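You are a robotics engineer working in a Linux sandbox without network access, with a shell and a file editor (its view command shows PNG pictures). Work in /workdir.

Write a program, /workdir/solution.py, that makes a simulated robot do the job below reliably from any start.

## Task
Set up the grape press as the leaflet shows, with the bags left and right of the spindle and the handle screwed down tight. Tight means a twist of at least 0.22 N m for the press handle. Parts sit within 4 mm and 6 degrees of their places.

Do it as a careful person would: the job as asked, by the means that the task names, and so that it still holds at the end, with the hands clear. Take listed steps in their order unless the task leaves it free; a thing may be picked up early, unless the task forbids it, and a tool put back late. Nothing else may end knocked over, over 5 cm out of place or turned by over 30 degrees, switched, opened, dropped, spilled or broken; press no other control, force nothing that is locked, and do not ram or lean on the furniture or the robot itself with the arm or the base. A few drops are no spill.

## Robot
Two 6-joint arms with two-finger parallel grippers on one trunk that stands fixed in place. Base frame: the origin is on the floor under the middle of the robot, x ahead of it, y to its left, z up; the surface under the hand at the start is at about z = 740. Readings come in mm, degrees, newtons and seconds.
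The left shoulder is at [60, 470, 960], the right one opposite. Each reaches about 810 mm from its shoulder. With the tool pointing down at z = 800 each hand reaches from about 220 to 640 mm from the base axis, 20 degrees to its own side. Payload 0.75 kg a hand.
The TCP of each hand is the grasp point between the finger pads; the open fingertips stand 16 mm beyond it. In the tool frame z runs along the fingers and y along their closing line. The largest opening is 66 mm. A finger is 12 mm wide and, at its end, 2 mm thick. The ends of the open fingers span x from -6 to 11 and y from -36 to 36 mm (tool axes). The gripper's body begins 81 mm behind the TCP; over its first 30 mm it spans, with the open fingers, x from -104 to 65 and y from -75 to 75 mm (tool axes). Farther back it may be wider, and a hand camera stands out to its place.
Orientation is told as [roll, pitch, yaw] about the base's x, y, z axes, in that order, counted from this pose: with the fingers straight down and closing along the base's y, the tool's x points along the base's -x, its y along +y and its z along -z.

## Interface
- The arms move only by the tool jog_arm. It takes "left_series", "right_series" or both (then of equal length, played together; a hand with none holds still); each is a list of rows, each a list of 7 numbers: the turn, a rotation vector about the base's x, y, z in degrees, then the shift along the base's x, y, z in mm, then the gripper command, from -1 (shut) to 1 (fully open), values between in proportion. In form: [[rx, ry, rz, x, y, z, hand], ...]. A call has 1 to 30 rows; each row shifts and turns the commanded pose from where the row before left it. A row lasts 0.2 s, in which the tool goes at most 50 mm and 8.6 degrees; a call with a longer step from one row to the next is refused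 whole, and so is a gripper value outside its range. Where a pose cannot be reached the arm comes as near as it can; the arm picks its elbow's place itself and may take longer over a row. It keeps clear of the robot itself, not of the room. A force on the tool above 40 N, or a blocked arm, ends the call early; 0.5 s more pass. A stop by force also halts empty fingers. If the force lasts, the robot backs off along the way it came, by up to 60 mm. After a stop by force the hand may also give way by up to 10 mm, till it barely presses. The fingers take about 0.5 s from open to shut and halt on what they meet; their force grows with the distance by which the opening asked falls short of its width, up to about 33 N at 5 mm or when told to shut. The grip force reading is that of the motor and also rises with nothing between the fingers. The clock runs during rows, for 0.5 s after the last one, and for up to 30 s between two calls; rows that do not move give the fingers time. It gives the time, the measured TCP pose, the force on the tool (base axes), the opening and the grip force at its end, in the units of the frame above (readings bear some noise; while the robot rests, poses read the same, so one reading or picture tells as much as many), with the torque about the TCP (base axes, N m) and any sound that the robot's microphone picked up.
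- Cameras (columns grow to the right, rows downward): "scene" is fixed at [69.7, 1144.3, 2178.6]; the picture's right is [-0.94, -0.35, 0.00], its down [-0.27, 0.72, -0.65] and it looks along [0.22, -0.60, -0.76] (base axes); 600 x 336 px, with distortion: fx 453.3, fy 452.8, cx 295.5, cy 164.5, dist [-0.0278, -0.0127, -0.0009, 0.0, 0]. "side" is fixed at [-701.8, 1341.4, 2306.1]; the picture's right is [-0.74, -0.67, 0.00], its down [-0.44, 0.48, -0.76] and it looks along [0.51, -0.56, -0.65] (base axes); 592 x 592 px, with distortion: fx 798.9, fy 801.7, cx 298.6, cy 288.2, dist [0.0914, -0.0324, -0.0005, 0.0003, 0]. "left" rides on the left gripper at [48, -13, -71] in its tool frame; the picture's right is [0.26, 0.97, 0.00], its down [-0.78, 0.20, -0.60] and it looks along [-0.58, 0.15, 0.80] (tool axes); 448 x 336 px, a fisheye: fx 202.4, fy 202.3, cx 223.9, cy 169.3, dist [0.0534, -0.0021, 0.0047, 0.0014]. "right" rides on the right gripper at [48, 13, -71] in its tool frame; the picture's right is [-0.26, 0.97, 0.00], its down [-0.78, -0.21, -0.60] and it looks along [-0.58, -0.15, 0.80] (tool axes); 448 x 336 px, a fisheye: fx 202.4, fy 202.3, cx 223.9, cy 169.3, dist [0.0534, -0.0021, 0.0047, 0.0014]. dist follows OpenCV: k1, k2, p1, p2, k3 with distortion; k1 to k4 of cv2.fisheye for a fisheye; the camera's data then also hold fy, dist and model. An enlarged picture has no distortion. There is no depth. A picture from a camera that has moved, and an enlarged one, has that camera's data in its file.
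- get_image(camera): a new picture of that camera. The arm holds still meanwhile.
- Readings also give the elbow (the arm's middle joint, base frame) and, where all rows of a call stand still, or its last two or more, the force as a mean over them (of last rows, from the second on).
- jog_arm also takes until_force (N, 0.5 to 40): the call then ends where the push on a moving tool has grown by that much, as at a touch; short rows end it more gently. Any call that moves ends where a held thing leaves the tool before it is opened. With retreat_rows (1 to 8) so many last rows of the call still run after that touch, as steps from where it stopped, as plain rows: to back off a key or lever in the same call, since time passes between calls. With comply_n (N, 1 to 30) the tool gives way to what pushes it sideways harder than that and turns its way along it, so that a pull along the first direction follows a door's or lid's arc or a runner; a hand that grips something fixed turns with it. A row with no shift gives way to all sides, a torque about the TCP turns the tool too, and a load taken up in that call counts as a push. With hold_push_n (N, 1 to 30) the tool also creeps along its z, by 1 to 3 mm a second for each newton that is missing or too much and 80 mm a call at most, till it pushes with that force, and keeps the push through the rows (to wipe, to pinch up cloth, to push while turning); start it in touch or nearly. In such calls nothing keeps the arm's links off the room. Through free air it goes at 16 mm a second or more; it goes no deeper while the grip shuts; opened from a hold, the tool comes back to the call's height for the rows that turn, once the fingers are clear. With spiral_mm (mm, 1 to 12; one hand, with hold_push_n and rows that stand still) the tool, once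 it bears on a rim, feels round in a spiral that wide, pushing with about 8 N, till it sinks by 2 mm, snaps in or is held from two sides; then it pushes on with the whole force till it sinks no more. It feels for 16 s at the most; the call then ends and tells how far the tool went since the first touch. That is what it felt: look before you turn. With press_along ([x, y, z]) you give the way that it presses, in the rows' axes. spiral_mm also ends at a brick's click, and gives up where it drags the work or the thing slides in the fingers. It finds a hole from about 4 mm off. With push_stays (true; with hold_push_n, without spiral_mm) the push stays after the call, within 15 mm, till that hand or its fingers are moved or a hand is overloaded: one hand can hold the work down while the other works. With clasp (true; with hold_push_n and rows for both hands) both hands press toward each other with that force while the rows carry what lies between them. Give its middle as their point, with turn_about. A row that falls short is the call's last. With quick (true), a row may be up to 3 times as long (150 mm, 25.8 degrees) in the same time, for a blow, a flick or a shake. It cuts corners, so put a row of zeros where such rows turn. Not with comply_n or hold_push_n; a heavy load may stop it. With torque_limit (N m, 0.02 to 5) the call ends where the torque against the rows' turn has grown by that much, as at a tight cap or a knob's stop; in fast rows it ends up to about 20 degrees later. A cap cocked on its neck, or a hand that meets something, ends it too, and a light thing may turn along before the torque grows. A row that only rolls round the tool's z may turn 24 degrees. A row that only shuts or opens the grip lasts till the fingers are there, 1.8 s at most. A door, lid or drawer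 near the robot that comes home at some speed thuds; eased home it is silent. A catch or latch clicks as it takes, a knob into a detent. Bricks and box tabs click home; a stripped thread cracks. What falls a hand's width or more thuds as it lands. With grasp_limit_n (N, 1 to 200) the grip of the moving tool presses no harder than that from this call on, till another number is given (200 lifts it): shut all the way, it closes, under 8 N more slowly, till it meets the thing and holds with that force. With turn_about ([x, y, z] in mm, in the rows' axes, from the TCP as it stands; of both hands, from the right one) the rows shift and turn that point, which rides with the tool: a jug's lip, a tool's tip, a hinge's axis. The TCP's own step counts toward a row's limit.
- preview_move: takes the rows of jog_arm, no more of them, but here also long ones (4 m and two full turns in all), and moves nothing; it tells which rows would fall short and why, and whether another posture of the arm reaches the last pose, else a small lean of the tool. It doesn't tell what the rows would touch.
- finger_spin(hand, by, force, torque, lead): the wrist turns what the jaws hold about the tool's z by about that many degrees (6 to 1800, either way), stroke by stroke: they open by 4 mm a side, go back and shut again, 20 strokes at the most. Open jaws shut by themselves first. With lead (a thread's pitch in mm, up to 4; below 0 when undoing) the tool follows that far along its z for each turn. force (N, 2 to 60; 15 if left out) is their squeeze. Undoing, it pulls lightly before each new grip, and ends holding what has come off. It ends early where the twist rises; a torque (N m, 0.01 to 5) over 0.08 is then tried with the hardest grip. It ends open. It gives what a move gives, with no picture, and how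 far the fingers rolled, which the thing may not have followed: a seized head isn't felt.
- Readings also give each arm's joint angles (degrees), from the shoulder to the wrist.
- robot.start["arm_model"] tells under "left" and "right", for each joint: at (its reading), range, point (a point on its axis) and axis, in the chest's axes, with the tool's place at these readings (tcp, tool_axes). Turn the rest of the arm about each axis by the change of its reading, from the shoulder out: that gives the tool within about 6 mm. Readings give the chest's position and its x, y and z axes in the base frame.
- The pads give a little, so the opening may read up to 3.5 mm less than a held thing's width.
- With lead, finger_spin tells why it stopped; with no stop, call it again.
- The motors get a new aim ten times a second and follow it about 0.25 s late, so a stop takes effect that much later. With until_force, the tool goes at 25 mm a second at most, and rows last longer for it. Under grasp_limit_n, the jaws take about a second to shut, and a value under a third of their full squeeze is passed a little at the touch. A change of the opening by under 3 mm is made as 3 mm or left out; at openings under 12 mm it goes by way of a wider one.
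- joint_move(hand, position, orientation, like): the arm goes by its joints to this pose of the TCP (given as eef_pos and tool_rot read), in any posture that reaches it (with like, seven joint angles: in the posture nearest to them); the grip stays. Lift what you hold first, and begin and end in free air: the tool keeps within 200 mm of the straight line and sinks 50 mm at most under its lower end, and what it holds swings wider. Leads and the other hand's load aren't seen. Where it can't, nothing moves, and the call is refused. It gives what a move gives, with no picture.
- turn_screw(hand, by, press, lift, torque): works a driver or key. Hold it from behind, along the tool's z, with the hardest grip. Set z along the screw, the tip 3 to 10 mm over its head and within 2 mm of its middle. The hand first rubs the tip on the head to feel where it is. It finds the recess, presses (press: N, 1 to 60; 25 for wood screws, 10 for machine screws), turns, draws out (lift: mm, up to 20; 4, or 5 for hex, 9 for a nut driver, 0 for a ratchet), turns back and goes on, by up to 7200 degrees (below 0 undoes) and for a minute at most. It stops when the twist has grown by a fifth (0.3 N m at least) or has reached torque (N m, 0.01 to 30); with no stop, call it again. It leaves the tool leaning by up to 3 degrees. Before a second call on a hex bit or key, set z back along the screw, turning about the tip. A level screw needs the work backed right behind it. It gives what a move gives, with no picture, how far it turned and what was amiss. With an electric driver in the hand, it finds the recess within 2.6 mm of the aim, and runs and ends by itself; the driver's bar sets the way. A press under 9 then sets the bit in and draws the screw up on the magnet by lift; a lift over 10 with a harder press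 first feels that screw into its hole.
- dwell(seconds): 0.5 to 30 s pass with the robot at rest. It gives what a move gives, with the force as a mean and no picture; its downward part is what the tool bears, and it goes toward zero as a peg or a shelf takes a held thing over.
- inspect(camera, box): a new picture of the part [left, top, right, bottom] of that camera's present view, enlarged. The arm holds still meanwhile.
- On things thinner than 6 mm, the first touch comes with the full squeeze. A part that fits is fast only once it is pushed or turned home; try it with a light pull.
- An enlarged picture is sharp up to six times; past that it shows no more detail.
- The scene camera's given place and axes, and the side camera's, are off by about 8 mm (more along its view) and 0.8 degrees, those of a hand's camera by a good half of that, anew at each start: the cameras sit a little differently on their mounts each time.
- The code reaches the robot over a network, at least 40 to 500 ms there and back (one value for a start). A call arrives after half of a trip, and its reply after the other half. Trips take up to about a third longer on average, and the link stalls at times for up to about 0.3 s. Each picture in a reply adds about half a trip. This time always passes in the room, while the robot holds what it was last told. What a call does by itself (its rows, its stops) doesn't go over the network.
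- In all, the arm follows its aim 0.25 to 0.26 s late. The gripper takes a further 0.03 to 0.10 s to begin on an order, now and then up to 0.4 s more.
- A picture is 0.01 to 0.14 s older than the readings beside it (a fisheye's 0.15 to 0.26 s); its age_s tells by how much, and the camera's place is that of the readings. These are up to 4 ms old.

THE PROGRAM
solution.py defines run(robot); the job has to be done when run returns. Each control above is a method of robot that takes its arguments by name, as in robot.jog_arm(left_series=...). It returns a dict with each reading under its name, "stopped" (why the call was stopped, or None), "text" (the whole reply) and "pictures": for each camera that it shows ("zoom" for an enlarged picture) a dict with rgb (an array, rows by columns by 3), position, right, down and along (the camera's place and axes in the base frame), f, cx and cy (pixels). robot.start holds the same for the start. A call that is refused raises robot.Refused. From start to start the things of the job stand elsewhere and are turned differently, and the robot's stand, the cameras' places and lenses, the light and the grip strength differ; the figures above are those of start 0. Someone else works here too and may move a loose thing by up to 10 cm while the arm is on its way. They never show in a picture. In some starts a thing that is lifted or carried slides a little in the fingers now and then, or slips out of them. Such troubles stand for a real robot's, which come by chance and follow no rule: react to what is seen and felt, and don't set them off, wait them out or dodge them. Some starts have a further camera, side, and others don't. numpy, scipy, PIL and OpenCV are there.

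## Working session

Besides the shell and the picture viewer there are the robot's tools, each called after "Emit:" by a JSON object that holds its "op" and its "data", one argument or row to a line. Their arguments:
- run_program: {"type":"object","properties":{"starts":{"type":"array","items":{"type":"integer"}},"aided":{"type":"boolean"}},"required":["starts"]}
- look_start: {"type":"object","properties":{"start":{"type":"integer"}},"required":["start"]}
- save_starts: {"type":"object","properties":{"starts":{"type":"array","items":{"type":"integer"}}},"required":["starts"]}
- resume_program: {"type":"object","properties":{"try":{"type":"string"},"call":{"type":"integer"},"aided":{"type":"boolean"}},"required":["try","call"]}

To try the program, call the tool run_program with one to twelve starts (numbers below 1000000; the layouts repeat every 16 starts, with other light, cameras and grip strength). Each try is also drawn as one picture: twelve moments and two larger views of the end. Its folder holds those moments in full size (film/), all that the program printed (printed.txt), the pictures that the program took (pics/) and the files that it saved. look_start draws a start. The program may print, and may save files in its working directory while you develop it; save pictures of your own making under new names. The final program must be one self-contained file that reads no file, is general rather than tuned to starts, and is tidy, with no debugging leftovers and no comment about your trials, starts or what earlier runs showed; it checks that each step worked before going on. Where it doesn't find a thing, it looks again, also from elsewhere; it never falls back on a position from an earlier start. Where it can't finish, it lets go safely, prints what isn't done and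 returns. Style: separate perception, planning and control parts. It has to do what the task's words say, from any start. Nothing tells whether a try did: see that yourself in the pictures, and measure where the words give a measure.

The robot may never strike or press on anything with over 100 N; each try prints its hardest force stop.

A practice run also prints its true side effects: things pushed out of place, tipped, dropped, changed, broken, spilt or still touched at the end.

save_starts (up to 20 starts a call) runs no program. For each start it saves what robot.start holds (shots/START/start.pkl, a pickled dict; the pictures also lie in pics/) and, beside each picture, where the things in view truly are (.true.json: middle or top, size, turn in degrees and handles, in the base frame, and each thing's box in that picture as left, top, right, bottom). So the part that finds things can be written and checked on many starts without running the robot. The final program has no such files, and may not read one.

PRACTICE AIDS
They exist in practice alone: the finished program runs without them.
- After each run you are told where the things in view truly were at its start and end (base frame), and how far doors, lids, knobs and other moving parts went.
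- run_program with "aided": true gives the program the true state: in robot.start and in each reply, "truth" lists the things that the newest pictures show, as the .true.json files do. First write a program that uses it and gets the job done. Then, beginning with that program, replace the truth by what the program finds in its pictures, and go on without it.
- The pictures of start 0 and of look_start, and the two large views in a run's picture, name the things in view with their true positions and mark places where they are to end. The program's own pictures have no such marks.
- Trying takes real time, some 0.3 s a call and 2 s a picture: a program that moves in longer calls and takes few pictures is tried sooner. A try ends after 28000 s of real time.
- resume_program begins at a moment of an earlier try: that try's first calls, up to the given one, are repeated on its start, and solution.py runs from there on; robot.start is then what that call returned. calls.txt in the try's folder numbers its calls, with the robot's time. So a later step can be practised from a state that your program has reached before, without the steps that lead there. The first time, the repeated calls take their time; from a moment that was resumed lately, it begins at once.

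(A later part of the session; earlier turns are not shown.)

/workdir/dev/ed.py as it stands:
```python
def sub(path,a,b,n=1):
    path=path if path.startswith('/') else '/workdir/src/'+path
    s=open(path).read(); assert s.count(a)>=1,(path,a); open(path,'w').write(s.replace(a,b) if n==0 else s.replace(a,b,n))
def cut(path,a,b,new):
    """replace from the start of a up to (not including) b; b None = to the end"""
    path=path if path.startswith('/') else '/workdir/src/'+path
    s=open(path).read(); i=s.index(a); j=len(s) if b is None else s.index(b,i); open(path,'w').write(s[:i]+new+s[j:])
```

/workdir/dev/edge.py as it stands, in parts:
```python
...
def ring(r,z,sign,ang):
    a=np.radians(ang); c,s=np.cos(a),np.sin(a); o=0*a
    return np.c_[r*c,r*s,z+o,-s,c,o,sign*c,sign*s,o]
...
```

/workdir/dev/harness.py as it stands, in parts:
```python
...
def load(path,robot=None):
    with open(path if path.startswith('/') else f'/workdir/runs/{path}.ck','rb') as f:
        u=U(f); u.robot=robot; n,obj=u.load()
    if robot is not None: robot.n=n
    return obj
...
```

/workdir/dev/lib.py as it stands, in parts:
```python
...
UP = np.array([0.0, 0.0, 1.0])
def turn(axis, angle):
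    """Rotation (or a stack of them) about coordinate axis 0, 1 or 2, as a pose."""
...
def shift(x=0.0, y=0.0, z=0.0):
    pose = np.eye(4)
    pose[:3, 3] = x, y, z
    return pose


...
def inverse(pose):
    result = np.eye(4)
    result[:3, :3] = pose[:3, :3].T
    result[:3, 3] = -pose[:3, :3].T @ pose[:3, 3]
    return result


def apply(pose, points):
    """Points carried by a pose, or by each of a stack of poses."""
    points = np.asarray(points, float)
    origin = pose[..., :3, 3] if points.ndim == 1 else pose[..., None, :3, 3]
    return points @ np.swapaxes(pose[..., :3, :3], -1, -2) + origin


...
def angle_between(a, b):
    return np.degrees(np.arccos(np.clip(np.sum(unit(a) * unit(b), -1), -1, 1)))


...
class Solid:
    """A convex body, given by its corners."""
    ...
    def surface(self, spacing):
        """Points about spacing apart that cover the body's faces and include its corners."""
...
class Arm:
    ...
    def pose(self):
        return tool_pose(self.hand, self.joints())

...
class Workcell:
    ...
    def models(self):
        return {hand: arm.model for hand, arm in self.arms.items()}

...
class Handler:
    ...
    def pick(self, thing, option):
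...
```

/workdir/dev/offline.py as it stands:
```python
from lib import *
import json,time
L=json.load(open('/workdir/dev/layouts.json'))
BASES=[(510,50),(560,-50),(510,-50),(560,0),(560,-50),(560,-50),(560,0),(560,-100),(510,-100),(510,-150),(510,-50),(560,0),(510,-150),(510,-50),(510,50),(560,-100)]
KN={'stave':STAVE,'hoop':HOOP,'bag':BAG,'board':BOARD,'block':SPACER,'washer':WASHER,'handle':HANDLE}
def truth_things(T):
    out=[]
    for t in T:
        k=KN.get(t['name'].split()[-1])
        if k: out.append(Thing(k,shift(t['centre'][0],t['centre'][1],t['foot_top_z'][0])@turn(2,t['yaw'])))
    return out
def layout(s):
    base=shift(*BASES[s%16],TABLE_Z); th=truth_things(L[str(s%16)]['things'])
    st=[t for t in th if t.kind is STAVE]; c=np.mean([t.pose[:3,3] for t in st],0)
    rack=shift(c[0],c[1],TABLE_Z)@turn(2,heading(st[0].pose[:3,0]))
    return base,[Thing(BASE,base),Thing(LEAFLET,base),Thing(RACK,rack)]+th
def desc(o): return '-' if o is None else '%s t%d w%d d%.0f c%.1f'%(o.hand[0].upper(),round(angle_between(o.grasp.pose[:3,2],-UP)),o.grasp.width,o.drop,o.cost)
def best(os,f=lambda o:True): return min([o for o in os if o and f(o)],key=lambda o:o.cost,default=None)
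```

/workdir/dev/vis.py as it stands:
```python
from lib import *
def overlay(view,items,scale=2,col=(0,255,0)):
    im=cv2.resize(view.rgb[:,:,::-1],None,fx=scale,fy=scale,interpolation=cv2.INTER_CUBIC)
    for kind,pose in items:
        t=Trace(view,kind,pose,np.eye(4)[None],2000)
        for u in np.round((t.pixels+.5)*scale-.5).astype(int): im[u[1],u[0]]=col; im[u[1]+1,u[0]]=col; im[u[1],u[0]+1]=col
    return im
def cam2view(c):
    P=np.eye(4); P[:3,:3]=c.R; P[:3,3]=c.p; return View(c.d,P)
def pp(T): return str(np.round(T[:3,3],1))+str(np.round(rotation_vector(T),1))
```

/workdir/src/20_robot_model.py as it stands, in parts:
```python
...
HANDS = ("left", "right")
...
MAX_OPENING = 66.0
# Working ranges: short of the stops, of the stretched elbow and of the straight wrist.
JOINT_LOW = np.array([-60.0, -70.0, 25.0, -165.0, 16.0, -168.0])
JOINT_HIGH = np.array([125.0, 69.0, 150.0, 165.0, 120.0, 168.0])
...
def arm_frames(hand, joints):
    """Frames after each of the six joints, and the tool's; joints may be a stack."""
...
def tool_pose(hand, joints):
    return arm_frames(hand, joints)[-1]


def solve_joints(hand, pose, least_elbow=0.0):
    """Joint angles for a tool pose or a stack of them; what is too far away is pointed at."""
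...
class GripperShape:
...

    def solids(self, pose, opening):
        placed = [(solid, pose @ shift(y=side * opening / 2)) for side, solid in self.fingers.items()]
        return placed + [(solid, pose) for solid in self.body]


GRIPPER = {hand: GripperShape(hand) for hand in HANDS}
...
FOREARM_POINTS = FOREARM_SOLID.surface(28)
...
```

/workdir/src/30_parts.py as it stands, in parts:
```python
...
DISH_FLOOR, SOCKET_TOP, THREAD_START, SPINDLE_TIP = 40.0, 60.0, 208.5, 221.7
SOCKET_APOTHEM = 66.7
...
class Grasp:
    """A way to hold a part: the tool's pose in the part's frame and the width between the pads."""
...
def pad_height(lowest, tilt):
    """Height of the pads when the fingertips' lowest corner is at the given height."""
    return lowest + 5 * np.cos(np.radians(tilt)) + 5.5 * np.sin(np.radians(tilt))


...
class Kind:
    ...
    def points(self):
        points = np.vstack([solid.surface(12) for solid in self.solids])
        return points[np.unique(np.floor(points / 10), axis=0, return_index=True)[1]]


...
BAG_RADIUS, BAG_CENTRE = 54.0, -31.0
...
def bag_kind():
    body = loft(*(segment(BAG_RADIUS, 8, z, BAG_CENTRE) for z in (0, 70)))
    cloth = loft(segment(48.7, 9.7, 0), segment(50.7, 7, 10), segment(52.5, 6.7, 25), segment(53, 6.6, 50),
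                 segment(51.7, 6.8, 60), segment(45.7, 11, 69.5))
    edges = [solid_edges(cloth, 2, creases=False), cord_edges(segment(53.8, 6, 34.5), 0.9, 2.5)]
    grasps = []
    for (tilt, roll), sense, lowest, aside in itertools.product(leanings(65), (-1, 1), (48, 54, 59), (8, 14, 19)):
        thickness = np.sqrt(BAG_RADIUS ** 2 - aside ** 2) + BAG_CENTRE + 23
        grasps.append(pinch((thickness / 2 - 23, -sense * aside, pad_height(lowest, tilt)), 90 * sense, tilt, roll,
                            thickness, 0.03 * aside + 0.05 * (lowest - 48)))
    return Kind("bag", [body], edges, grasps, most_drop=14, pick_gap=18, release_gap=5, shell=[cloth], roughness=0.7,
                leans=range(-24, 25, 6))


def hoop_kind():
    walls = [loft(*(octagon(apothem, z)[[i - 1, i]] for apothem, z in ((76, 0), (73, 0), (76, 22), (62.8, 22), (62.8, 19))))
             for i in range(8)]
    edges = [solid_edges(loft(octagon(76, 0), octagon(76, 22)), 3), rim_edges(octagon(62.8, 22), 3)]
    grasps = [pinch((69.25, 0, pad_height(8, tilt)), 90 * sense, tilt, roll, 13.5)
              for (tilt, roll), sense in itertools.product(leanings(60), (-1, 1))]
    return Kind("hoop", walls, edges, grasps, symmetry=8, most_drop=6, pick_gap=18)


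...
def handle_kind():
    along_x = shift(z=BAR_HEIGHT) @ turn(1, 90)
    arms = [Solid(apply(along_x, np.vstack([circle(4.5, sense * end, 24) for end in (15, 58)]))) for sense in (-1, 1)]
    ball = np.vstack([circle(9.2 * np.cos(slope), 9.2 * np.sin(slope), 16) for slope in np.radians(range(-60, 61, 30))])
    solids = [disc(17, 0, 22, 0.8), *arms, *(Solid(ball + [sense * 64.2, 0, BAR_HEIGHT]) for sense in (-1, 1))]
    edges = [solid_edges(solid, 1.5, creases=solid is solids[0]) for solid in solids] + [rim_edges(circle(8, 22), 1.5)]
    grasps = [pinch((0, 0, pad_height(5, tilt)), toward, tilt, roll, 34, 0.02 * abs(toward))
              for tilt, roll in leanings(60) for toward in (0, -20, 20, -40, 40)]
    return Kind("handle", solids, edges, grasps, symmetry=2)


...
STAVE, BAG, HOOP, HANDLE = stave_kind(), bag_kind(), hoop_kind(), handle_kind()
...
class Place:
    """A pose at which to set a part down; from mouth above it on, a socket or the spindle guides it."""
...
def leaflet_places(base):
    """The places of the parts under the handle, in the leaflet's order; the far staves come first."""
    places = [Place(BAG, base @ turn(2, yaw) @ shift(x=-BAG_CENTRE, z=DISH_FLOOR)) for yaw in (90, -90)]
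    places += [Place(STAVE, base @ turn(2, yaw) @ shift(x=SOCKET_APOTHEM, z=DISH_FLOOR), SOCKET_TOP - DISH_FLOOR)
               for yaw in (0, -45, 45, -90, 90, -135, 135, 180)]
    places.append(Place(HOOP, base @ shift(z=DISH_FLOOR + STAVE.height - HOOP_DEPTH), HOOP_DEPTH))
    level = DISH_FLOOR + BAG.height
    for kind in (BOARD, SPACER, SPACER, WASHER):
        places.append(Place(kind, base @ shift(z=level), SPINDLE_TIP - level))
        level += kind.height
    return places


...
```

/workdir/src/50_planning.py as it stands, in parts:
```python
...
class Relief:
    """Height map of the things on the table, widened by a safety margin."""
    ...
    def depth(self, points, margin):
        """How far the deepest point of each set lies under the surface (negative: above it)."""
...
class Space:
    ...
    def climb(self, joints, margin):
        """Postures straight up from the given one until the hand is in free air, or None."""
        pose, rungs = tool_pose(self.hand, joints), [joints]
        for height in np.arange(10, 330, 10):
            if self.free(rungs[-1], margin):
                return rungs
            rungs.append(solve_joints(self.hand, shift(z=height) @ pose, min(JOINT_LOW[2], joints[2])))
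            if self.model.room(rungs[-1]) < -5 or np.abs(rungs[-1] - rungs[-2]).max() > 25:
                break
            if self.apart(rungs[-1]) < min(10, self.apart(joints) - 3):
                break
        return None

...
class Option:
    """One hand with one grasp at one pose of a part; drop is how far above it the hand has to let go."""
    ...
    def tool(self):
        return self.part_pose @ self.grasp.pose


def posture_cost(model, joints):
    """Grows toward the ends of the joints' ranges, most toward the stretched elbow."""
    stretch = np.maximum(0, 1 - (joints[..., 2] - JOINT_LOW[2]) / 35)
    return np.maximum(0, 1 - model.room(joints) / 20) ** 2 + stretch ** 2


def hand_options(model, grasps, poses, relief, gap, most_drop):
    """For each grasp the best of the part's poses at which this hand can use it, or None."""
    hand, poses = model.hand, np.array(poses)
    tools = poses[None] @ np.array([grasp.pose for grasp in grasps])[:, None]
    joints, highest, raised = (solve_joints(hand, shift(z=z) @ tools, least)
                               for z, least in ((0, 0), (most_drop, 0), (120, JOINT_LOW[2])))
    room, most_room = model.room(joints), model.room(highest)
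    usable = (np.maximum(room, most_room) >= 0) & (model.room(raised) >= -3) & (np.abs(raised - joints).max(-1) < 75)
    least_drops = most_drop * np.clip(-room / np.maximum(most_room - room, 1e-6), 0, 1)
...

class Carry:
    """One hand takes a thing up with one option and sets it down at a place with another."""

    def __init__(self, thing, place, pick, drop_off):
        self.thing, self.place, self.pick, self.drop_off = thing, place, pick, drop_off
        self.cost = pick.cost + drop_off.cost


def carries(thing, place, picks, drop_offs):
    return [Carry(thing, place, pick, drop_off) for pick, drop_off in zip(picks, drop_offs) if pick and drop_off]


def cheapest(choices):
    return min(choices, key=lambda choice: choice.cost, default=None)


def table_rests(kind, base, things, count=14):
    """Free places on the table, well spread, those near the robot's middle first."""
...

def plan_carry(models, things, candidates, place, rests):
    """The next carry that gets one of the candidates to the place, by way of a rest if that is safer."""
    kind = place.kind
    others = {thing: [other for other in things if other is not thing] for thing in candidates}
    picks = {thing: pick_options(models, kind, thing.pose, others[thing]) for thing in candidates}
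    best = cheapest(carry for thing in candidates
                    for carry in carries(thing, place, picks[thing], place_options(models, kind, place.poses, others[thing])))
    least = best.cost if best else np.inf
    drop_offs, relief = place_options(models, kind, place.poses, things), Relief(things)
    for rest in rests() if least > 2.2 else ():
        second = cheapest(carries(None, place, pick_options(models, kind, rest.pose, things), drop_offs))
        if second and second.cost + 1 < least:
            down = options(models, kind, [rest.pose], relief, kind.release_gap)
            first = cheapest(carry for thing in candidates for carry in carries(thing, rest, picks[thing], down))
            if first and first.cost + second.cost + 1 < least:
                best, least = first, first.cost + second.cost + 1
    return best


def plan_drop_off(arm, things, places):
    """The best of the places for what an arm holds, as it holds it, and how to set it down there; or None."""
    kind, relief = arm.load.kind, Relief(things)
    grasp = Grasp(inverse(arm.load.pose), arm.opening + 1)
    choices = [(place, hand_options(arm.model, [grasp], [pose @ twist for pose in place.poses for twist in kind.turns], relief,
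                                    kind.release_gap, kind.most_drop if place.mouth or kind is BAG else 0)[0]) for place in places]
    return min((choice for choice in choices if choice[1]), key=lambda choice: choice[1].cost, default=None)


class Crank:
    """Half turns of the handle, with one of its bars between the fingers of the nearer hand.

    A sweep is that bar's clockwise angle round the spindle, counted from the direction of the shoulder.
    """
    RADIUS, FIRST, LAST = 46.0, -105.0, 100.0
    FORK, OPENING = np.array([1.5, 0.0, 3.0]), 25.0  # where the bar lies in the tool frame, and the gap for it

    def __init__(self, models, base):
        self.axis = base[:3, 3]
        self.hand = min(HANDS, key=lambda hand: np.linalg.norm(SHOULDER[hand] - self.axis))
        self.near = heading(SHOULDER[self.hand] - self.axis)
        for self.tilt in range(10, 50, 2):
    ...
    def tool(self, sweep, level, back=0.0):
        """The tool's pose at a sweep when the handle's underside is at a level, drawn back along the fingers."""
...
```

```bash
cd /workdir && cat > /tmp/a2.py <<'EOF'
import sys; sys.path.insert(0,'/workdir/dev')
from lib import *; import pickle,glob
np.set_printoptions(suppress=True,linewidth=200,precision=1)
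G=[]
for f in sorted(glob.glob('runs/025_*/glides.pk')):
    g=pickle.load(open(f,'rb'))
    for d in g: d['run']=f[14:16]
    G+=g
print(len(G))
G=[d for d in G if d['push']==0]
for lo,hi in ((0,22),(22,25),(25,28),(28,32),(32,36),(36,42),(42,50),(50,70),(70,100),(100,160)):
    g=[d for d in G if lo<=d['want'][2]<hi]
    if g:
        m=np.array([d['miss'] for d in g]); s=np.array([d['want']-d['got'] for d in g])
        print(lo,hi,len(g),'xy med/90',np.percentile(np.hypot(m[:,0],m[:,1]),[50,90]),'z',np.percentile(np.abs(m[:,2]),[50,90]),'elbow sf',np.percentile(s[:,2],[10,50,90]))
g=[d for d in G if d['run']=='19' and d['load']=='board']
for d in g[:22]: print(d['fine'],'want',d['want'][1:3],'aim',d['aim'][1:3],'read',d['readings'][1:3],'got',d['got'][1:3],'miss',d['miss'],d['trim'][1:3])
EOF
python3 /tmp/a2.py
```

```text
4401
0 22 300 xy med/90 [ 6.1 17.9] z [ 5.9 15.9] elbow sf [-2.5  0.3  4.3]
22 25 51 xy med/90 [1.6 3.3] z [ 5.7 14.7] elbow sf [-1.9  0.1  2.2]
25 28 54 xy med/90 [1.4 2.5] z [ 3.  10.4] elbow sf [-1.5  0.   1.7]
28 32 109 xy med/90 [1.4 3. ] z [ 3.7 14.9] elbow sf [-1.7 -0.1  1.3]
32 36 146 xy med/90 [1.2 3. ] z [3.3 9.3] elbow sf [-1.1  0.2  1.1]
36 42 473 xy med/90 [1.1 2.5] z [2.3 6.1] elbow sf [-0.9  0.   0.8]
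42 50 700 xy med/90 [1.3 4.2] z [ 2.3 12.1] elbow sf [-0.6  0.1  0.8]
50 70 1017 xy med/90 [1.  2.3] z [1.5 4.9] elbow sf [-0.4  0.   0.5]
70 100 822 xy med/90 [1.2 2.5] z [0.9 3.4] elbow sf [-0.3  0.   0.4]
100 160 392 xy med/90 [1.1 2.6] z [0.9 2.8] elbow sf [-0.3 -0.   0.3]
False want [ 20.1 129. ] aim [ 18.8 128. ] read [ 20.2 128.2] got [ 20.4 128.6] miss [-0.1 -0.3 -1.3] [-0.   0.2]
False want [53.7 21. ] aim [53.1 20.4] read [55.6 17.6] got [55.6 17.8] miss [-1.4  0.2 -4.7] [-0.   0.1]
False want [53.7 21. ] aim [50.1 22.6] read [55.8 15.5] got [55.9 15.7] miss [ 0.1 -0.9  4.8] [-1.4  2.3]
False want [53.7 21. ] aim [48.6 23.3] read [52.7 20.4] got [52.8 20.6] miss [ 3.5  1.2 16.1] [-2.9  3. ]
False want [53.7 21. ] aim [50.5 23.3] read [53.8 18.6] got [53.8 18.8] miss [ 2.5 -1.3 12.1] [-2.6  3. ]
False want [53.7 21. ] aim [50.5 23.3] read [53.2 21.9] got [53.3 22.1] miss [ 1.8  0.8 -0.2] [-2.7  3. ]
True want [53.3 22.4] aim [50.5 24.2] read [53.2 21.4] got [53.2 21.6] miss [1.8 0.6 6.6] [-2.5  2.6]
True want [53.2 22.5] aim [50.5 24.8] read [53.3 24.2] got [53.4 24.4] miss [  1.1  -0.  -12.2] [-2.5  3. ]
True want [53.4 22.8] aim [50.5 23.6] read [54.1 18.5] got [54.1 18.7] miss [ 1.   2.  16.4] [-2.5  2.2]
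True want [54.1 21.3] aim [50.5 23.6] read [54.4 19.6] got [54.4 19.8] miss [2.2 1.4 6.2] [-2.5  3. ]
False want [53.  23.6] aim [48.3 25.9] read [53.2 21.3] got [53.2 21.5] miss [ 2.5  1.8 11.5] [-2.5  3. ]
True want [53.2 23.1] aim [48.3 25.4] read [52.8 21.4] got [52.9 21.6] miss [ 3.1  2.4 15.2] [-2.6  3. ]
True want [52.9 23.8] aim [48.3 26.1] read [52.7 21.4] got [52.8 21.6] miss [ 2.9  3.4 16.6] [-2.6  3. ]
False want [53.8 21. ] aim [53.2 20.3] read [55.2 18.6] got [55.3 18.8] miss [-3.5 -1.7 -7.1] [0. 0.]
False want [53.8 21. ] aim [50.6 21.6] read [55.3 16.2] got [55.4 16.4] miss [-2.9 -3.2  5.9] [-1.   1.3]
False want [53.8 21. ] aim [49.5 23.3] read [54.9 18. ] got [54.9 18.2] miss [-0.2 -1.1  2.7] [-2.1  3. ]
False want [54. 21.] aim [48.9 23.3] read [54.1 17.2] got [54.2 17.4] miss [ 0.5  0.8 20.7] [-2.9  3. ]
False want [54. 21.] aim [50.5 23.3] read [54.1 18.2] got [54.1 18.4] miss [-0.1  1.7 15.2] [-2.9  3. ]
False want [54. 21.] aim [50.5 23.3] read [54.8 16.4] got [54.9 16.6] miss [ 0.3  0.1 16.3] [-3.  3.]
False want [54. 21.] aim [50.5 23.3] read [54.6 20.4] got [54.6 20.6] miss [ 0.7 -0.4 -4.1] [-3.  3.]
False want [54.4 21. ] aim [50.8 23.3] read [54.4 19.3] got [54.5 19.5] miss [-0.4 -1.4  7.3] [-3.  3.]
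False want [54.4 21. ] aim [50.8 23.3] read [55.  16.9] got [55.  17.1] miss [ 0.4  1.4 16. ] [-3.  3.]
```

```bash
cd /workdir && for s in 17 18 20 23 28 31; do echo "#### $s"; grep -A70 '^== 10' runs/025_start$s/printed.txt | grep -v -e anchor -e far -e '^  File' -e '^    [~a-z].*(.*)$' | sed 's/doubt.*//; s/  */ /g' | cut -c1-140 | head -17; done
```

```text
#### 17
== 10
hoop call 989 right tilt 25 w 14 drop 0 cost 0.7 True
 close hoop share 0.87 n 180 d [ 1.7 -0.6 -2.5] [-0. 0. 0.] 
 close hoop share 0.99 n 206 d [ 0.1 -0. 0.1] [-0.1 0.1 0.1] 
 at grasp [ 0.1 -0.1 -0.2]
 shut 11.4 33.2 for 13.5 [ 1.3 0.7 -0.2]
 held hoop share 0.86 n 368 d [2.1 2.4 3.8] [ 2.7 -3.1 1.3] 
 down 26 [-0.8 0.9 28. ]
 held hoop share 0.85 n 375 d [ 0.1 -0.2 0.7] [-0.1 -0.1 -0.1] 
 peck IN [-0.8 -0.6 1.2] [0.3 0.9 1.7] [-0.6 -0.1 -1.9] [-1. -0.3 -6.8]
Trying again: the right hand is held up by something.
 held hoop share 0.86 n 360 d [-0.4 -1.6 -0.5] [0.6 0.1 0.1] 
 down 7 [ 0.4 -0.2 8.1]
 held hoop share 0.92 n 365 d [-0.2 -0.4 -0.1] [-0.1 0. -0.2] 
 let go at [-0.1 -0.3 1.7]
 placed hoop share 0.97 n 461 d [-0.7 -0.7 -2.2] [0.2 0.1 0. ] 
hoop call 1074 right tilt 20 w 14 drop 0 cost 0.5 True
#### 18
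== 10
hoop call 922 right tilt 0 w 14 drop 0 cost 0.1 True
 close hoop share 0.37 n 95 d [33.3 10. -1.1] [-0.8 0.1 -1. ] 
Trying again: the hoop is not where it was.
 again hoop share 0.50 n 164 d [63.1 -0.8 0. ] [-0. -0. -0.3] 
hoop call 935 right tilt 25 w 14 drop 0 cost 0.6 True
 close hoop share 0.86 n 218 d [ 0.1 2.8 -4.9] [-0.1 0.2 0.4] 
 close hoop share 0.77 n 191 d [-0.2 0.1 -0.4] [ 0.2 -0. 0.1] 
 at grasp [-1.9 0.1 -3.2]
 shut 10.9 21.8 for 13.5 [-4.1 0.1 -4.4]
 held hoop share 0.84 n 489 d [-6.8 3.5 8.8] [ 4.6 -3.9 0.1] 
Trying again: the hoop has slid in the fingers.
GIVEUP there is nowhere to put the hoop
Traceback (most recent call last):
#### 20
== 10
hoop call 793 right tilt 20 w 14 drop 0 cost 0.5 True
 close hoop share 0.90 n 225 d [ 2.9 -0.3 -2.6] [-0. 0. 0.1] 
 close hoop share 0.88 n 219 d [-0.2 -0.2 0. ] [-0. -0.1 -0. ] 
 at grasp [ 0. -1.3 0.7]
 shut 11.4 27.4 for 13.5 [ 0.8 -1.2 0.3]
 held hoop share 0.88 n 506 d [-0.1 2.3 5.3] [ 3. -0.3 -1. ] 
 down 26 [-0.6 1.3 24.7]
 held hoop share 0.84 n 468 d [-0.1 -0.2 -0.6] [-0. 0.1 0. ] 
 peck out [ 0.6 -1.2 2.8] [1.5 0.1 1.5] [1.4 0.1 1.2] [ 0.6 -0.5 -1. ]
 peck IN [ 0.7 -0.1 4. ] [0.3 0. 1.2] [-0.4 -0.1 -2.4] [-1.1 -1. -6.9]
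Trying again: the right hand is held up by something.
 held hoop share 0.82 n 453 d [1.4 2. 0.8] [ 0.2 1. -0.2] 
 down 7 [-0.8 0.3 6.3]
 held hoop share 0.76 n 419 d [-0.4 -0.3 0.8] [0. 0.1 0.2] 
 let go at [-0.8 0.2 1.4]
 placed hoop share 0.82 n 511 d [-0.8 0.1 -0.3] [-0.1 0.4 0.3] 
#### 23
== 10
hoop call 831 right tilt 15 w 14 drop 0 cost 0.4 True
 close hoop share 0.93 n 205 d [ 1.1 -1.4 -1.9] [ 0. -0.1 0. ] 
 close hoop share 0.98 n 220 d [0.1 0.2 0.5] [-0.1 -0.1 0.1] 
 at grasp [-0.9 -0.3 -0.1]
 shut 10.9 33.4 for 13.5 [-0.3 0.2 0. ]
 held hoop share 0.88 n 362 d [3.5 0.5 7. ] [-0.2 -3.9 0. ] 
 down 26 [ 1.1 -0.4 28.4]
 held hoop share 0.88 n 359 d [-0.4 0. 0.5] [-0.1 0. -0.1] 
 peck IN [-0.3 0.3 4.6] [-0.6 -0.3 -3.3] [ 1.2 -0.8 -5.4]
Trying again: the right hand is held up by something.
 held hoop share 0.89 n 380 d [-1.1 0.9 -0. ] [ 0.2 -0.6 0.6] 
 down 7 [0.4 0.7 7.8]
 held hoop share 0.82 n 345 d [-0.1 -0.2 0.1] [-0. -0. 0.1] 
 let go at [-0.5 0.7 2. ]
 placed hoop share 0.87 n 482 d [-0.1 0.6 -0.9] [-0.2 -0. 0.1] 
hoop call 904 right tilt 0 w 14 drop 0 cost 0.2 True
#### 28
== 10
hoop call 766 right tilt 0 w 14 drop 0 cost 0.0 True
 close hoop share 0.87 n 244 d [ 2.5 -2.7 -4. ] [-0. 0.2 -0.3] 
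 close hoop share 0.81 n 224 d [-0. -0.4 -0.2] [-0.2 0.1 -0.1] 
 at grasp [ 0.6 -0.6 -0.1]
 shut 10.4 32.9 for 13.5 [ 0.5 0.7 -0.6]
 held hoop share 0.81 n 381 d [2.3 0.8 7.4] [ 0.2 -4.7 -0.1] 
 down 26 [ 0.7 -0.3 25.5]
 held hoop share 0.84 n 388 d [-0.1 -0.1 0.4] [ 0.1 -0.1 -0.1] 
 peck out [-1.3 -2. 1.6] [1.2 0.6 2.2] [1.4 0.2 1. ] [-0.4 -1.6 -3. ] [ 0.3 -1.3 -3.7] [ 1.2 -1. -3.9]
 peck out [1.4 0.5 5.3] [1.1 0. 0.4] [-0.1 -0.7 -2.8] [ 1.3 -0.6 -3.7] [ 1.2 -0.4 -3.8]
 peck out [-0.6 -0. 2.6] [0.7 1.1 0.3] [-0.2 0.6 -2.2] [ 1.1 0.5 -3.8] [ 1.4 0.6 -3.6]
 held hoop share 0.79 n 358 d [0.6 0.6 1.3] [ 0.1 -0.5 0.1] 
 peck out [-0.6 0.6 3.9] [0.1 1. 0.2] [-0.7 0.5 -3. ] [ 0.5 0.1 -2.7]
 peck out [-0.2 -0.1 2.1] [ 0.7 0.7 -0.8] [-0.3 0.4 -3.9] [ 1.6 0.2 -3.5]
 peck out [-0.2 0.8 5.7] [0.5 1.3 0.6] [-0.4 0.5 -2.7] [ 0.6 0.2 -3.8] [ 1.6 0.5 -3.5]
 held hoop share 0.79 n 362 d [-0. 0.1 0. ] [-0. -0.2 0. ] 
#### 31
== 10
hoop call 880 right tilt 25 w 14 drop 0 cost 0.6 True
 close hoop share 0.94 n 237 d [ 3. 0. -1.2] [ 0.1 -0.1 0.6] 
 close hoop share 0.86 n 216 d [-0.4 -0.1 0.1] [ 0.1 -0.1 0. ] 
 at grasp [-0.2 0.4 -0.7]
 shut 11.4 23.5 for 13.5 [ 0.7 -0.6 -0.4]
 held hoop share 0.83 n 453 d [0.9 1.7 6.8] [ 4. 0.1 -0.2] 
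 down 26 [ 0.9 0.7 27.6]
 held hoop share 0.76 n 391 d [-0.3 -0.2 0. ] [-0.1 0. 0. ] 
 peck IN [-0.7 0.1 3.4] [1. 0.4 1.3] [-0.7 -1. -3. ] [-0.5 2. -5.2]
Trying again: the right hand is held up by something.
 held hoop share 0.86 n 426 d [0.5 0.5 0.3] [-0.3 0.7 -0.5] 
 down 7 [-0.2 1.3 7.2]
 held hoop share 0.80 n 364 d [ 0.1 -0.1 0.5] [ 0.1 0.2 -0.1] 
 let go at [-0.3 0.6 1.2]
 placed hoop share 0.83 n 447 d [ 0.5 0.6 -1.9] [-0. 0.2 0.4] 
hoop call 951 right tilt 0 w 14 drop 0 cost 0.1 True
```

```bash
cd /workdir && cat > /tmp/e1.py <<'EOF'
import sys; sys.path.insert(0,'/workdir/dev')
from ed import *
# --- model
sub('20_robot_model.py','JOINT_LOW = np.array([-60.0, -70.0, 25.0,','JOINT_LOW = np.array([-60.0, -70.0, 28.0,')
sub('30_parts.py','pad_height(8, tilt)), 90 * sense, tilt, roll, 13.5)','pad_height(10, tilt)), 90 * sense, tilt, roll, 13.5)')
sub('30_parts.py','symmetry=8, most_drop=6, pick_gap=18)','symmetry=8, most_drop=16, pick_gap=18)')
sub('30_parts.py','''        points = np.vstack([solid.surface(12) for solid in self.solids])
''','''        """Points that cover the part, and the opening of a ring."""
        points = np.vstack([solid.surface(12) for solid in ([Solid(self.corners)] if self.symmetry == 8 else self.solids)])
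''')
sub('30_parts.py','for toward in (0, -20, 20, -40, 40)]','for toward in (0, -15, 15, -30, 30, -45, 45)]')
sub('30_parts.py','34, 0.02 * abs(toward))','34, 0.01 * abs(toward))')
sub('30_parts.py','''places = [Place(BAG, base @ turn(2, yaw) @ shift(x=-BAG_CENTRE, z=DISH_FLOOR)) for yaw in (90, -90)]
    places += [Place(STAVE, base @ turn(2, yaw) @ shift(x=SOCKET_APOTHEM, z=DISH_FLOOR), SOCKET_TOP - DISH_FLOOR)
''','''depth = SOCKET_TOP - DISH_FLOOR
    places = [Place(BAG, base @ turn(2, yaw) @ shift(x=-BAG_CENTRE, z=DISH_FLOOR), depth) for yaw in (90, -90)]
    places += [Place(STAVE, base @ turn(2, yaw) @ shift(x=SOCKET_APOTHEM, z=DISH_FLOOR), depth)
''')
sub('30_parts.py','''"""The places of the parts under the handle, in the leaflet's order; the far staves come first."""''','''"""The places of the parts in the leaflet's order, far staves first; the handle's is where the thread begins."""''')
sub('30_parts.py','''        level += kind.height
    return places
''','''        level += kind.height
    return places + [Place(HANDLE, base @ shift(z=THREAD_START), SPINDLE_TIP - THREAD_START, yaws=range(0, 180, 15))]
''')
# --- planning
sub('50_planning.py','''        pose, rungs = tool_pose(self.hand, joints), [joints]
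''','''        pose, rungs = tool_pose(self.hand, joints), [joints]
        least_room = min(-5, self.model.room(joints) - 3)
''')
sub('50_planning.py','if self.model.room(rungs[-1]) < -5 or','if self.model.room(rungs[-1]) < least_room or')
cut('50_planning.py','def hand_options','class Carry','''def hand_options(model, grasps, poses, relief, gap, most_drop, lift):
    """For each grasp the best of the part's poses at which this hand can use it, or None.

    The hand has to be able to go straight up by lift, and roughly up from there.
    """
    hand, poses = model.hand, np.array(poses)
    tools = poses[None] @ np.array([grasp.pose for grasp in grasps])[:, None]
    joints, highest, lifted, raised = (solve_joints(hand, shift(z=z) @ tools, least) for z, least in (
        (0, 0), (most_drop, 0), (lift, 0), (max(120, lift + 40), JOINT_LOW[2])))
    room, most_room = model.room(joints), model.room(highest)
    usable = (np.maximum(room, most_room) >= 0) & (model.room(lifted) >= 0) & (model.room(raised) >= -3)
    usable &= np.abs(raised - joints).max(-1) < 75
    least_drops = most_drop * np.clip(-room / np.maximum(most_room - room, 1e-6), 0, 1)
    postures = np.maximum(posture_cost(model, joints), posture_cost(model, lifted))
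    postures += 0.15 * angle_between(poses[:, :3, 2], UP)
    result = []
    for index, grasp in enumerate(grasps):
        best, points = None, GRIPPER[hand].swept(grasp.width - 2, min(grasp.width + gap, MAX_OPENING))
        for which in sorted(np.flatnonzero(usable[index]), key=postures[index].__getitem__):
            cost = grasp.cost + postures[index, which]
            if best and cost >= best.cost:
                break
            placed = apply(tools[index, which], points)
            drop = max(least_drops[index, which], relief.depth(placed, 1.5) + 0.5)
            if drop > most_drop:
                continue
            if relief.depth(apply(arm_frames(hand, joints[index, which])[2], FOREARM_POINTS), 15) > -10:
                continue
            crowding = sum(np.clip(relief.depth(placed[points[:, 2] < -10], margin) + margin - drop, 0, 12)
                           for margin in (3, 6))
            cost += 0.08 * drop + 0.05 * crowding
            if not best or cost < best.cost:
                best = Option(hand, grasp, poses[which], cost, drop)
        result.append(best)
    return result


class Situation:
    """The arms' models and the things that stand round a part."""

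    def __init__(self, models, kind, others):
        self.models, self.kind, self.others = models, kind, others
        self.relief = Relief(others)

    def alike(self, poses):
        return [pose @ twist for pose in poses for twist in self.kind.turns]

    def picks(self, pose, leans=(0,)):
        """Options to take the part up; one that is taken askew is tipped by the grip."""
        pivot = shift(z=self.kind.height - 15)
        poses = self.alike([pose @ pivot @ turn(1, lean) @ inverse(pivot) for lean in leans])
        return [option for model in self.models.values()
                for option in hand_options(model, self.kind.grasps, poses, self.relief, self.kind.pick_gap, 0, 35)]

    def drop_offs(self, place, grasps=None, hands=HANDS):
        """Options to set the part down."""
        kind = self.kind
        lift = max(self.relief.depth(apply(place.pose, kind.points), 10), place.mouth) + 10
        most_drop = kind.most_drop if place.mouth else 3
        return [option for hand in hands for option in hand_options(
            self.models[hand], grasps or kind.grasps, self.alike(place.poses), self.relief, kind.release_gap, most_drop, lift)]


''')
cut('50_planning.py','def plan_carry','class Crank','''def plan_carry(models, things, candidates, place, rests):
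    """The next carry that gets one of the candidates to the place, by way of a rest if that is safer."""
    kind, now = place.kind, Situation(models, place.kind, things)
    without = {thing: Situation(models, kind, [other for other in things if other is not thing]) for thing in candidates}
    for leans in dict.fromkeys([(0,), kind.leans]):
        picks = {thing: without[thing].picks(thing.pose, leans) for thing in candidates}
        best = cheapest(carry for thing in candidates
                        for carry in carries(thing, place, picks[thing], without[thing].drop_offs(place)))
        least, drop_offs = best.cost if best else np.inf, now.drop_offs(place)
        for rest in rests() if least > 2.2 and any(map(any, picks.values())) else ():
            second = cheapest(carries(None, place, now.picks(rest.pose), drop_offs))
            if second and second.cost + 1 < least:
                down = now.drop_offs(rest)
                first = cheapest(carry for thing in candidates for carry in carries(thing, rest, picks[thing], down))
                if first and first.cost + second.cost + 1 < least:
                    best, least = first, first.cost + second.cost + 1
        if best:
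            return best
    return None


def plan_drop_off(arm, things, places):
    """The best of the places for what an arm holds, as it holds it, and how to set it down there; or None."""
    now = Situation({arm.hand: arm.model}, arm.load.kind, things)
    grasp = Grasp(inverse(arm.load.pose), arm.opening + 2)
    choices = [(place, *now.drop_offs(place, [grasp], [arm.hand])) for place in places]
    return min((choice for choice in choices if choice[1]), key=lambda choice: choice[1].cost, default=None)


def plan_twist(models, handle, others):
    """A grasp on the handle's hub and the angle by which it can be turned clockwise."""
    relief, choices = Relief(others), []
    for model, twist, angle in itertools.product(models.values(), HANDLE.turns, (20, 35, 50, 70)):
        stages = [hand_options(model, HANDLE.grasps, [handle.pose @ twist @ turn(2, -share * angle)], relief,
                               HANDLE.pick_gap, 0, 25) for share in (0, 0.5, 1)]
        choices += [(max(option.cost for option in options) + 40 / angle, options[0], angle)
                    for options in zip(*stages) if all(options)]
    return min(choices, key=lambda choice: choice[0], default=(0, None, 0))[1:]


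''')
sub('30_parts.py','leans=range(-24, 25, 6))','leans=tuple(range(-24, 25, 6)))')
sub('20_robot_model.py','''    def solids(self, pose, opening):''','''    def swept(self, narrow, wide):
        """The hand's points at the wide opening, and its fingertips' at the narrow one."""
        return np.vstack([self.points(wide), self.points(narrow)[self.shut_points[:, 2] > 0]])

    def solids(self, pose, opening):''')
EOF
python3 /tmp/e1.py && python3 dev/build.py && cat > dev/plan_all.py <<'EOF'
import sys; sys.path.insert(0,'/workdir/dev')
from vis import *; import harness as H
from offline import *
c=H.load('011_start0/cal'); M=c.models
def elbow(o,z=0): return solve_joints(o.hand,shift(z=z)@o.tool())[2]
for s in [int(a) for a in sys.argv[1:]] or range(16):
    base,th=layout(s); out=[]; t0=time.time()
    places=leaflet_places(base)
    for i,place in enumerate(places):
        o=''; kind=place.kind
        rests=lambda:[p for p in places[i+1:] if p.kind is STAVE] if kind is STAVE else table_rests(kind,base,th)
        for _ in range(3):
            cand=[t for t in th if t.kind is kind and not t.in_place]
            cr=plan_carry(M,th,cand,place,rests)
            if not cr: o+='NONE'; t=cand[0]; break
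            t=cr.thing; o+=f'{desc(cr.drop_off)}/{cr.cost:.1f}'.replace(' ','')+'e%.0f,%.0f'%(elbow(cr.pick),elbow(cr.drop_off,cr.place.mouth))
            if angle_between(cr.pick.part_pose[:3,2],UP)>1: o+='LEAN'
            if cr.place is place: break
            o+='>'; t.pose=cr.drop_off.part_pose
        t.pose=place.pose; t.in_place=True
        if 'NONE' in o or '>' in o or cr.cost>3: out.append(str(i)+kind.name[:2]+':'+o)
    tw=[]
    for yaw in range(0,180,30):
        t.pose=base@shift(z=197)@turn(2,yaw); op,a=plan_twist(M,t,[x for x in th if x is not t]); tw.append('%s%d/%d'%(op.hand[0],angle_between(op.grasp.pose[:3,2],-UP),a) if op else 'NONE')
    print(s,BASES[s],round(time.time()-t0),' | '.join(out),' '.join(tw),flush=True)
EOF
(python3 dev/plan_all.py 0 1 2 3 4 5 6 7 > /tmp/p1.txt 2>&1 &  python3 dev/plan_all.py 8 9 10 11 12 13 14 15 > /tmp/p2.txt 2>&1; wait); cat /tmp/p1.txt /tmp/p2.txt
```

```text
0 (510, 50) 71 0ba:Rt0w45d0c0.2/0.5e86,76>Lt30w44d0c0.8/1.6e63,74 | 1ba:Rt20w45d0c0.4/0.9e59,101>Lt45w42d8c2.3/3.3e75,68 | 3st:Lt15w10d0c0.2/0.3e113,63>Rt45w10d0c0.8/1.2e67,65 | 5st:Lt15w10d0c0.2/0.3e112,63>Rt50w10d0c0.6/1.1e72,65 l40/70 l40/70 l45/70 r50/50 l40/70 l40/70
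1 (560, -50) 61 1ba:Rt5w45d0c0.3/0.6e57,84>Rt40w44d6c1.9/2.7e93,70 | 2st:Rt75w42d10c2.5/3.7e68,58 | 3st:Lt55w10d0c0.6/1.2e131,59>Rt40w10d0c0.5/0.9e72,67 | 5st:Lt50w10d0c0.7/1.3e137,54>Rt35w10d0c0.4/0.7e69,71 r45/50 r45/70 r45/70 r45/70 r45/70 l55/35
2 (510, -50) 27 2st:Lt40w10d0c0.4/0.8e122,62>Rt60w10d0c0.8/1.4e96,52 | 3st:Lt35w10d0c0.5/0.8e86,56>Rt30w10d0c0.4/0.7e78,69 r40/50 r45/70 r45/70 r40/70 r40/70 l50/50
3 (560, 0) 51 0ba:Rt0w45d0c0.2/0.5e108,65>Lt60w42d0c1.2/3.3e49,68 | 1ba:Rt50w42d11c2.7/3.7e83,63 | 2st:Lt75w42d15c4.2/5.2e91,34 | 3st:Lt35w10d0c0.6/1.2e63,54>Rt45w10d0c0.6/1.1e64,62 | 5st:Rt65w42d0c1.0/3.2e41,63 | 7st:Lt60w10d0c0.6/1.6e127,74>Lt45w10d0c0.7/1.2e64,64 l50/50 r50/50 r50/50 r50/50 r50/50 l50/50
4 (560, -50) 31 2st:Rt75w42d10c2.5/3.9e71,58 | 3st:Lt55w10d0c0.6/1.3e136,58>Rt40w10d0c0.5/0.9e72,67 | 5st:Lt35w42d0c0.7/1.3e106,62>Rt35w10d0c0.4/0.7e67,70 r45/50 r45/70 r45/70 r45/70 r45/70 l55/35
5 (560, -50) 37 2st:Rt75w42d10c2.5/4.8e44,58 | 3st:Lt50w10d0c0.7/1.3e138,54>Rt40w10d0c0.5/0.9e72,67 | 5st:Lt35w42d0c0.7/1.3e115,62>Rt35w10d0c0.4/0.7e67,70 r45/50 r45/70 r45/70 r45/70 r45/70 l55/35
6 (560, 0) 86 0ba:Rt20w45d0c0.5/0.9e73,59>Lt55w42d0c1.2/2.5e67,66 | 1ba:Rt30w45d0c0.5/1.2e57,69>Rt50w42d11c2.7/3.7e126,63 | 2st:Lt75w42d15c4.2/5.3e114,34 | 3st:Lt40w10d0c0.5/0.9e84,59>Rt45w10d0c0.6/1.1e64,62 | 5st:Lt40w10d0c0.5/0.9e119,59>Rt45w10d0c0.5/1.0e65,66 l50/50 r50/50 r50/50 r50/50 r50/50 l50/50
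7 (560, -100) 28 2st:Rt75w42d10c2.3/3.7e60,73 | 3st:Lt65w10d0c1.1/1.7e123,50>Rt35w10d0c0.4/0.7e78,70 | 4st:NONE | 5st:Lt40w42d0c1.0/1.7e114,53>Rt25w10d0c0.3/0.5e66,71 | 9st:Lt65w10d13c3.3/4.3e120,49 | 12sp:Lt25w52d0c0.3/0.6e61,76>Rt30w52d0c0.3/0.6e78,59 | 13sp:Lt35w52d0c0.4/1.0e59,87>Rt30w52d0c0.3/0.6e78,59 r40/50 r40/70 r40/70 r40/70 r40/70 r50/35
8 (510, -100) 15 3st:Lt50w10d0c0.6/1.1e110,56>Rt25w10d0c0.3/0.5e84,73 | 5st:Lt50w10d0c0.6/1.1e86,56>Rt10w10d0c0.2/0.3e72,69 | 8st:Lt60w10d0c0.6/1.2e100,64>Rt20w10d0c0.2/0.4e80,71 r40/70 r30/70 r30/70 r30/70 r30/70 r40/70
9 (510, -150) 17 4st:Lt60w10d11c3.1/4.1e127,48 | 12sp:Lt0w52d0c0.0/0.0e111,63>Rt10w52d0c0.2/0.3e74,55 | 13sp:Lt15w52d0c0.2/0.4e59,76>Rt10w52d0c0.2/0.3e74,55 | 14wa:Lt20w42d0c0.2/0.5e62,82>Rt10w42d0c0.2/0.3e77,56 r20/70 r20/70 r15/70 r20/70 r25/70 r25/70
10 (510, -50) 47 1ba:Rt25w45d0c0.5/1.1e63,110>Rt30w44d3c1.6/2.3e69,74 | 3st:Lt40w10d0c0.4/0.8e123,62>Rt30w10d0c0.4/0.7e78,69 | 5st:Lt40w10d0c0.4/0.8e129,62>Rt20w10d0c0.3/0.5e70,68 r40/50 r45/70 r45/70 r40/70 r40/70 l50/50
11 (560, 0) 56 0ba:Rt0w45d0c0.2/0.5e100,82>Lt55w42d0c1.2/2.4e79,66 | 1ba:Rt50w42d11c2.7/3.8e72,63 | 2st:Lt75w42d15c4.2/5.2e95,34 | 3st:Lt55w10d0c0.6/1.2e133,71>Rt45w10d0c0.6/1.1e64,62 | 5st:Lt55w10d0c0.6/1.2e138,71>Rt45w10d0c0.5/1.0e65,66 l50/50 r50/50 r50/50 r50/50 r50/50 l50/50
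12 (510, -150) 17 4st:Lt60w10d11c3.1/4.1e128,48 | 7st:Rt30w42d0c0.6/1.3e54,98>Rt0w10d0c0.0/0.0e74,77 | 9st:Rt50w42d11c2.0/3.2e58,109 | 12sp:Lt10w52d0c0.1/0.2e69,70>Rt10w52d0c0.2/0.3e76,55 | 13sp:Lt25w52d0c0.3/0.6e66,80>Rt10w52d0c0.2/0.3e74,55 | 14wa:Lt30w42d0c0.3/0.8e61,80>Rt10w42d0c0.2/0.3e86,56 r20/70 r20/70 r15/70 r20/70 r25/70 r25/70
13 (510, -50) 42 0ba:Rt35w42d0c2.2/3.4e54,61 | 3st:Lt40w10d0c0.4/0.8e125,62>Rt30w10d0c0.4/0.7e78,69 r40/50 r45/70 r45/70 r40/70 r40/70 l50/50
14 (510, 50) 69 0ba:Lt45w44d0c0.9/3.0e39,85 | 1ba:Rt0w45d0c0.2/3.7e45,95LEAN>Lt45w42d8c2.3/3.3e72,68 | 3st:Lt15w10d0c0.2/0.3e122,63>Rt45w10d0c0.8/1.2e67,65 | 5st:Lt15w10d0c0.2/0.3e119,63>Rt50w10d0c0.6/1.1e72,65 l40/70 l40/70 l45/70 r50/50 l40/70 l40/70
15 (560, -100) 37 1ba:Rt30w42d3c1.6/3.3e41,75 | 2st:Lt65w10d0c1.1/1.7e120,49>Rt70w10d0c2.1/2.8e91,37 | 3st:Lt65w10d0c1.1/1.7e111,49>Rt35w10d0c0.4/0.7e78,70 | 4st:NONE | 5st:Lt40w42d0c1.0/1.7e81,53>Rt25w10d0c0.3/0.5e66,71 | 9st:Lt65w10d13c3.3/4.3e78,49 | 12sp:Lt0w52d0c0.0/0.0e106,79>Rt30w52d0c0.3/0.6e74,59 | 13sp:Lt20w52d0c0.2/0.5e60,78>Rt30w52d0c0.3/0.6e78,59 | 14wa:Lt45w42d0c0.5/1.9e48,92>Rt30w42d0c0.3/0.6e79,59 r40/50 r40/70 r40/70 r40/70 r40/70 r50/35
```

```bash
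cd /workdir && grep -A1 '^== [2-9]$' runs/025_start23/printed.txt | grep stave; cat > /tmp/a3.py <<'EOF'
import sys; sys.path.insert(0,'/workdir/dev')
from vis import *; import harness as H
from offline import *
c=H.load('011_start0/cal'); M=c.models
for s in (7,9,3):
    base,th=layout(s); places=leaflet_places(base)
    bags=[t for t in th if t.kind is BAG]
    for b,p in zip(bags,places): b.pose=p.pose
    st=[t for t in th if t.kind is STAVE]
    for i in range(2,10):
        S=Situation(M,STAVE,th); os_=sorted([o for o in S.drop_offs(places[i]) if o],key=lambda o:o.cost)
        print(s,i,len(os_),'lift',round(max(S.relief.depth(apply(places[i].pose,STAVE.points),10),20)+10),[desc(o)+' e%.0f'%solve_joints(o.hand,o.tool())[2] for o in os_[:5]])
        st[i-2].pose=places[i].pose
EOF
python3 /tmp/a3.py
```

```text
stave call 246 right tilt 70 w 42 drop 3 cost 3.8 True
stave call 301 left tilt 40 w 42 drop 0 cost 1.4 False
stave call 399 left tilt 55 w 10 drop 0 cost 1.8 True
stave call 455 left tilt 40 w 42 drop 0 cost 1.4 False
stave call 550 left tilt 65 w 10 drop 0 cost 2.2 True
stave call 623 left tilt 55 w 10 drop 0 cost 2.0 True
stave call 682 left tilt 40 w 42 drop 11 cost 3.1 True
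stave call 730 left tilt 0 w 10 drop 0 cost 0.0 False
7 2 22 lift 67 ['R t70 w10 d0 c2.1 e37', 'R t70 w10 d0 c2.1 e37', 'R t75 w42 d4 c2.2 e73', 'R t75 w10 d0 c2.2 e38', 'R t65 w10 d0 c2.2 e35']
7 3 52 lift 125 ['R t35 w10 d0 c0.4 e71', 'R t40 w10 d0 c0.5 e77', 'R t30 w10 d0 c0.6 e64', 'R t40 w10 d0 c0.6 e78', 'R t35 w10 d0 c0.7 e72']
7 4 0 lift 125 []
7 5 104 lift 125 ['R t25 w10 d0 c0.3 e73', 'R t25 w10 d0 c0.3 e72', 'R t30 w10 d0 c0.3 e79', 'R t30 w10 d0 c0.3 e78', 'R t35 w10 d0 c0.4 e83']
7 6 76 lift 125 ['R t60 w10 d0 c0.6 e66', 'R t60 w10 d0 c0.6 e66', 'R t55 w10 d0 c0.6 e64', 'R t55 w10 d0 c0.6 e63', 'R t65 w10 d0 c0.7 e68']
7 7 99 lift 124 ['R t60 w10 d0 c0.8 e57', 'R t55 w10 d0 c0.8 e58', 'R t60 w10 d0 c0.8 e57', 'R t55 w10 d0 c0.8 e58', 'R t65 w10 d0 c0.8 e57']
7 8 17 lift 124 ['R t30 w10 d0 c0.3 e73', 'R t35 w10 d0 c0.4 e80', 'R t25 w10 d0 c0.4 e66', 'R t30 w10 d0 c0.7 e73', 'R t35 w10 d0 c0.8 e79']
7 9 112 lift 125 ['R t25 w10 d0 c0.7 e70', 'R t20 w10 d0 c0.7 e66', 'R t40 w42 d0 c0.7 e86', 'R t25 w10 d0 c0.7 e70', 'R t45 w42 d0 c0.8 e89']
9 2 65 lift 78 ['R t45 w10 d0 c0.5 e62', 'R t45 w10 d0 c0.5 e62', 'R t40 w10 d0 c0.5 e60', 'R t50 w10 d0 c0.5 e65', 'R t50 w10 d0 c0.5 e64']
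9 3 67 lift 125 ['R t20 w10 d0 c0.2 e76', 'R t25 w10 d0 c0.3 e82', 'R t15 w10 d0 c0.3 e70', 'R t30 w10 d0 c0.3 e88', 'R t35 w10 d0 c0.5 e93']
9 4 1 lift 125 ['L t60 w10 d11 c3.1 e49']
9 5 152 lift 124 ['R t5 w10 d0 c0.1 e75', 'R t5 w10 d0 c0.1 e74', 'R t10 w10 d0 c0.1 e80', 'R t10 w10 d0 c0.1 e80', 'R t15 w10 d0 c0.2 e85']
9 6 86 lift 124 ['R t30 w10 d0 c0.3 e71', 'R t35 w10 d0 c0.4 e76', 'R t35 w10 d0 c0.4 e75', 'R t30 w10 d0 c0.4 e70', 'R t40 w10 d0 c0.4 e79']
9 7 129 lift 125 ['R t0 w10 d0 c0.0 e79', 'R t0 w10 d0 c0.0 e79', 'R t5 w10 d0 c0.1 e80', 'R t5 w10 d0 c0.1 e80', 'R t10 w10 d0 c0.1 e81']
9 8 78 lift 125 ['R t15 w10 d0 c0.2 e78', 'R t10 w10 d0 c0.2 e71', 'R t20 w10 d0 c0.2 e84', 'R t25 w10 d0 c0.3 e90', 'R t30 w10 d0 c0.4 e95']
9 9 117 lift 125 ['R t0 w10 d0 c0.0 e75', 'R t0 w10 d0 c0.0 e75', 'R t5 w10 d0 c0.1 e79', 'R t5 w10 d0 c0.1 e78', 'R t10 w10 d0 c0.1 e82']
3 2 7 lift 67 ['L t75 w42 d9 c4.0 e33', 'R t75 w42 d9 c4.0 e33', 'L t75 w42 d2 c4.0 e35', 'R t75 w42 d2 c4.0 e35', 'L t75 w42 d15 c4.2 e33']
3 3 16 lift 125 ['R t45 w10 d0 c0.6 e63', 'R t45 w10 d0 c1.0 e63', 'R t50 w10 d0 c1.3 e69', 'R t50 w10 d0 c1.3 e70', 'R t40 w10 d0 c1.3 e56']
3 4 13 lift 125 ['L t45 w10 d0 c0.6 e63', 'L t45 w10 d0 c1.0 e63', 'L t45 w10 d0 c1.2 e64', 'L t50 w10 d0 c1.3 e69', 'L t40 w10 d0 c1.3 e56']
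3 5 88 lift 125 ['R t50 w10 d0 c0.5 e71', 'R t50 w10 d0 c0.5 e70', 'R t45 w10 d0 c0.5 e67', 'R t45 w10 d0 c0.5 e66', 'R t55 w10 d0 c0.6 e74']
3 6 86 lift 125 ['L t50 w10 d0 c0.5 e71', 'L t50 w10 d0 c0.5 e70', 'L t45 w10 d0 c0.5 e67', 'L t45 w10 d0 c0.5 e66', 'L t55 w10 d0 c0.6 e74']
3 7 17 lift 124 ['L t45 w10 d0 c0.7 e65', 'L t40 w10 d0 c1.0 e58', 'L t45 w10 d0 c1.1 e65', 'R t40 w42 d0 c1.1 e83', 'R t35 w42 d1 c1.1 e77']
3 8 17 lift 124 ['R t45 w10 d0 c0.7 e65', 'R t40 w10 d0 c1.0 e58', 'R t45 w10 d0 c1.1 e65', 'L t40 w42 d0 c1.1 e83', 'L t35 w42 d1 c1.1 e77']
3 9 140 lift 125 ['L t55 w42 d0 c0.9 e66', 'R t55 w42 d0 c0.9 e66', 'L t55 w42 d0 c0.9 e65', 'R t55 w42 d0 c0.9 e65', 'L t60 w42 d0 c0.9 e68']
```

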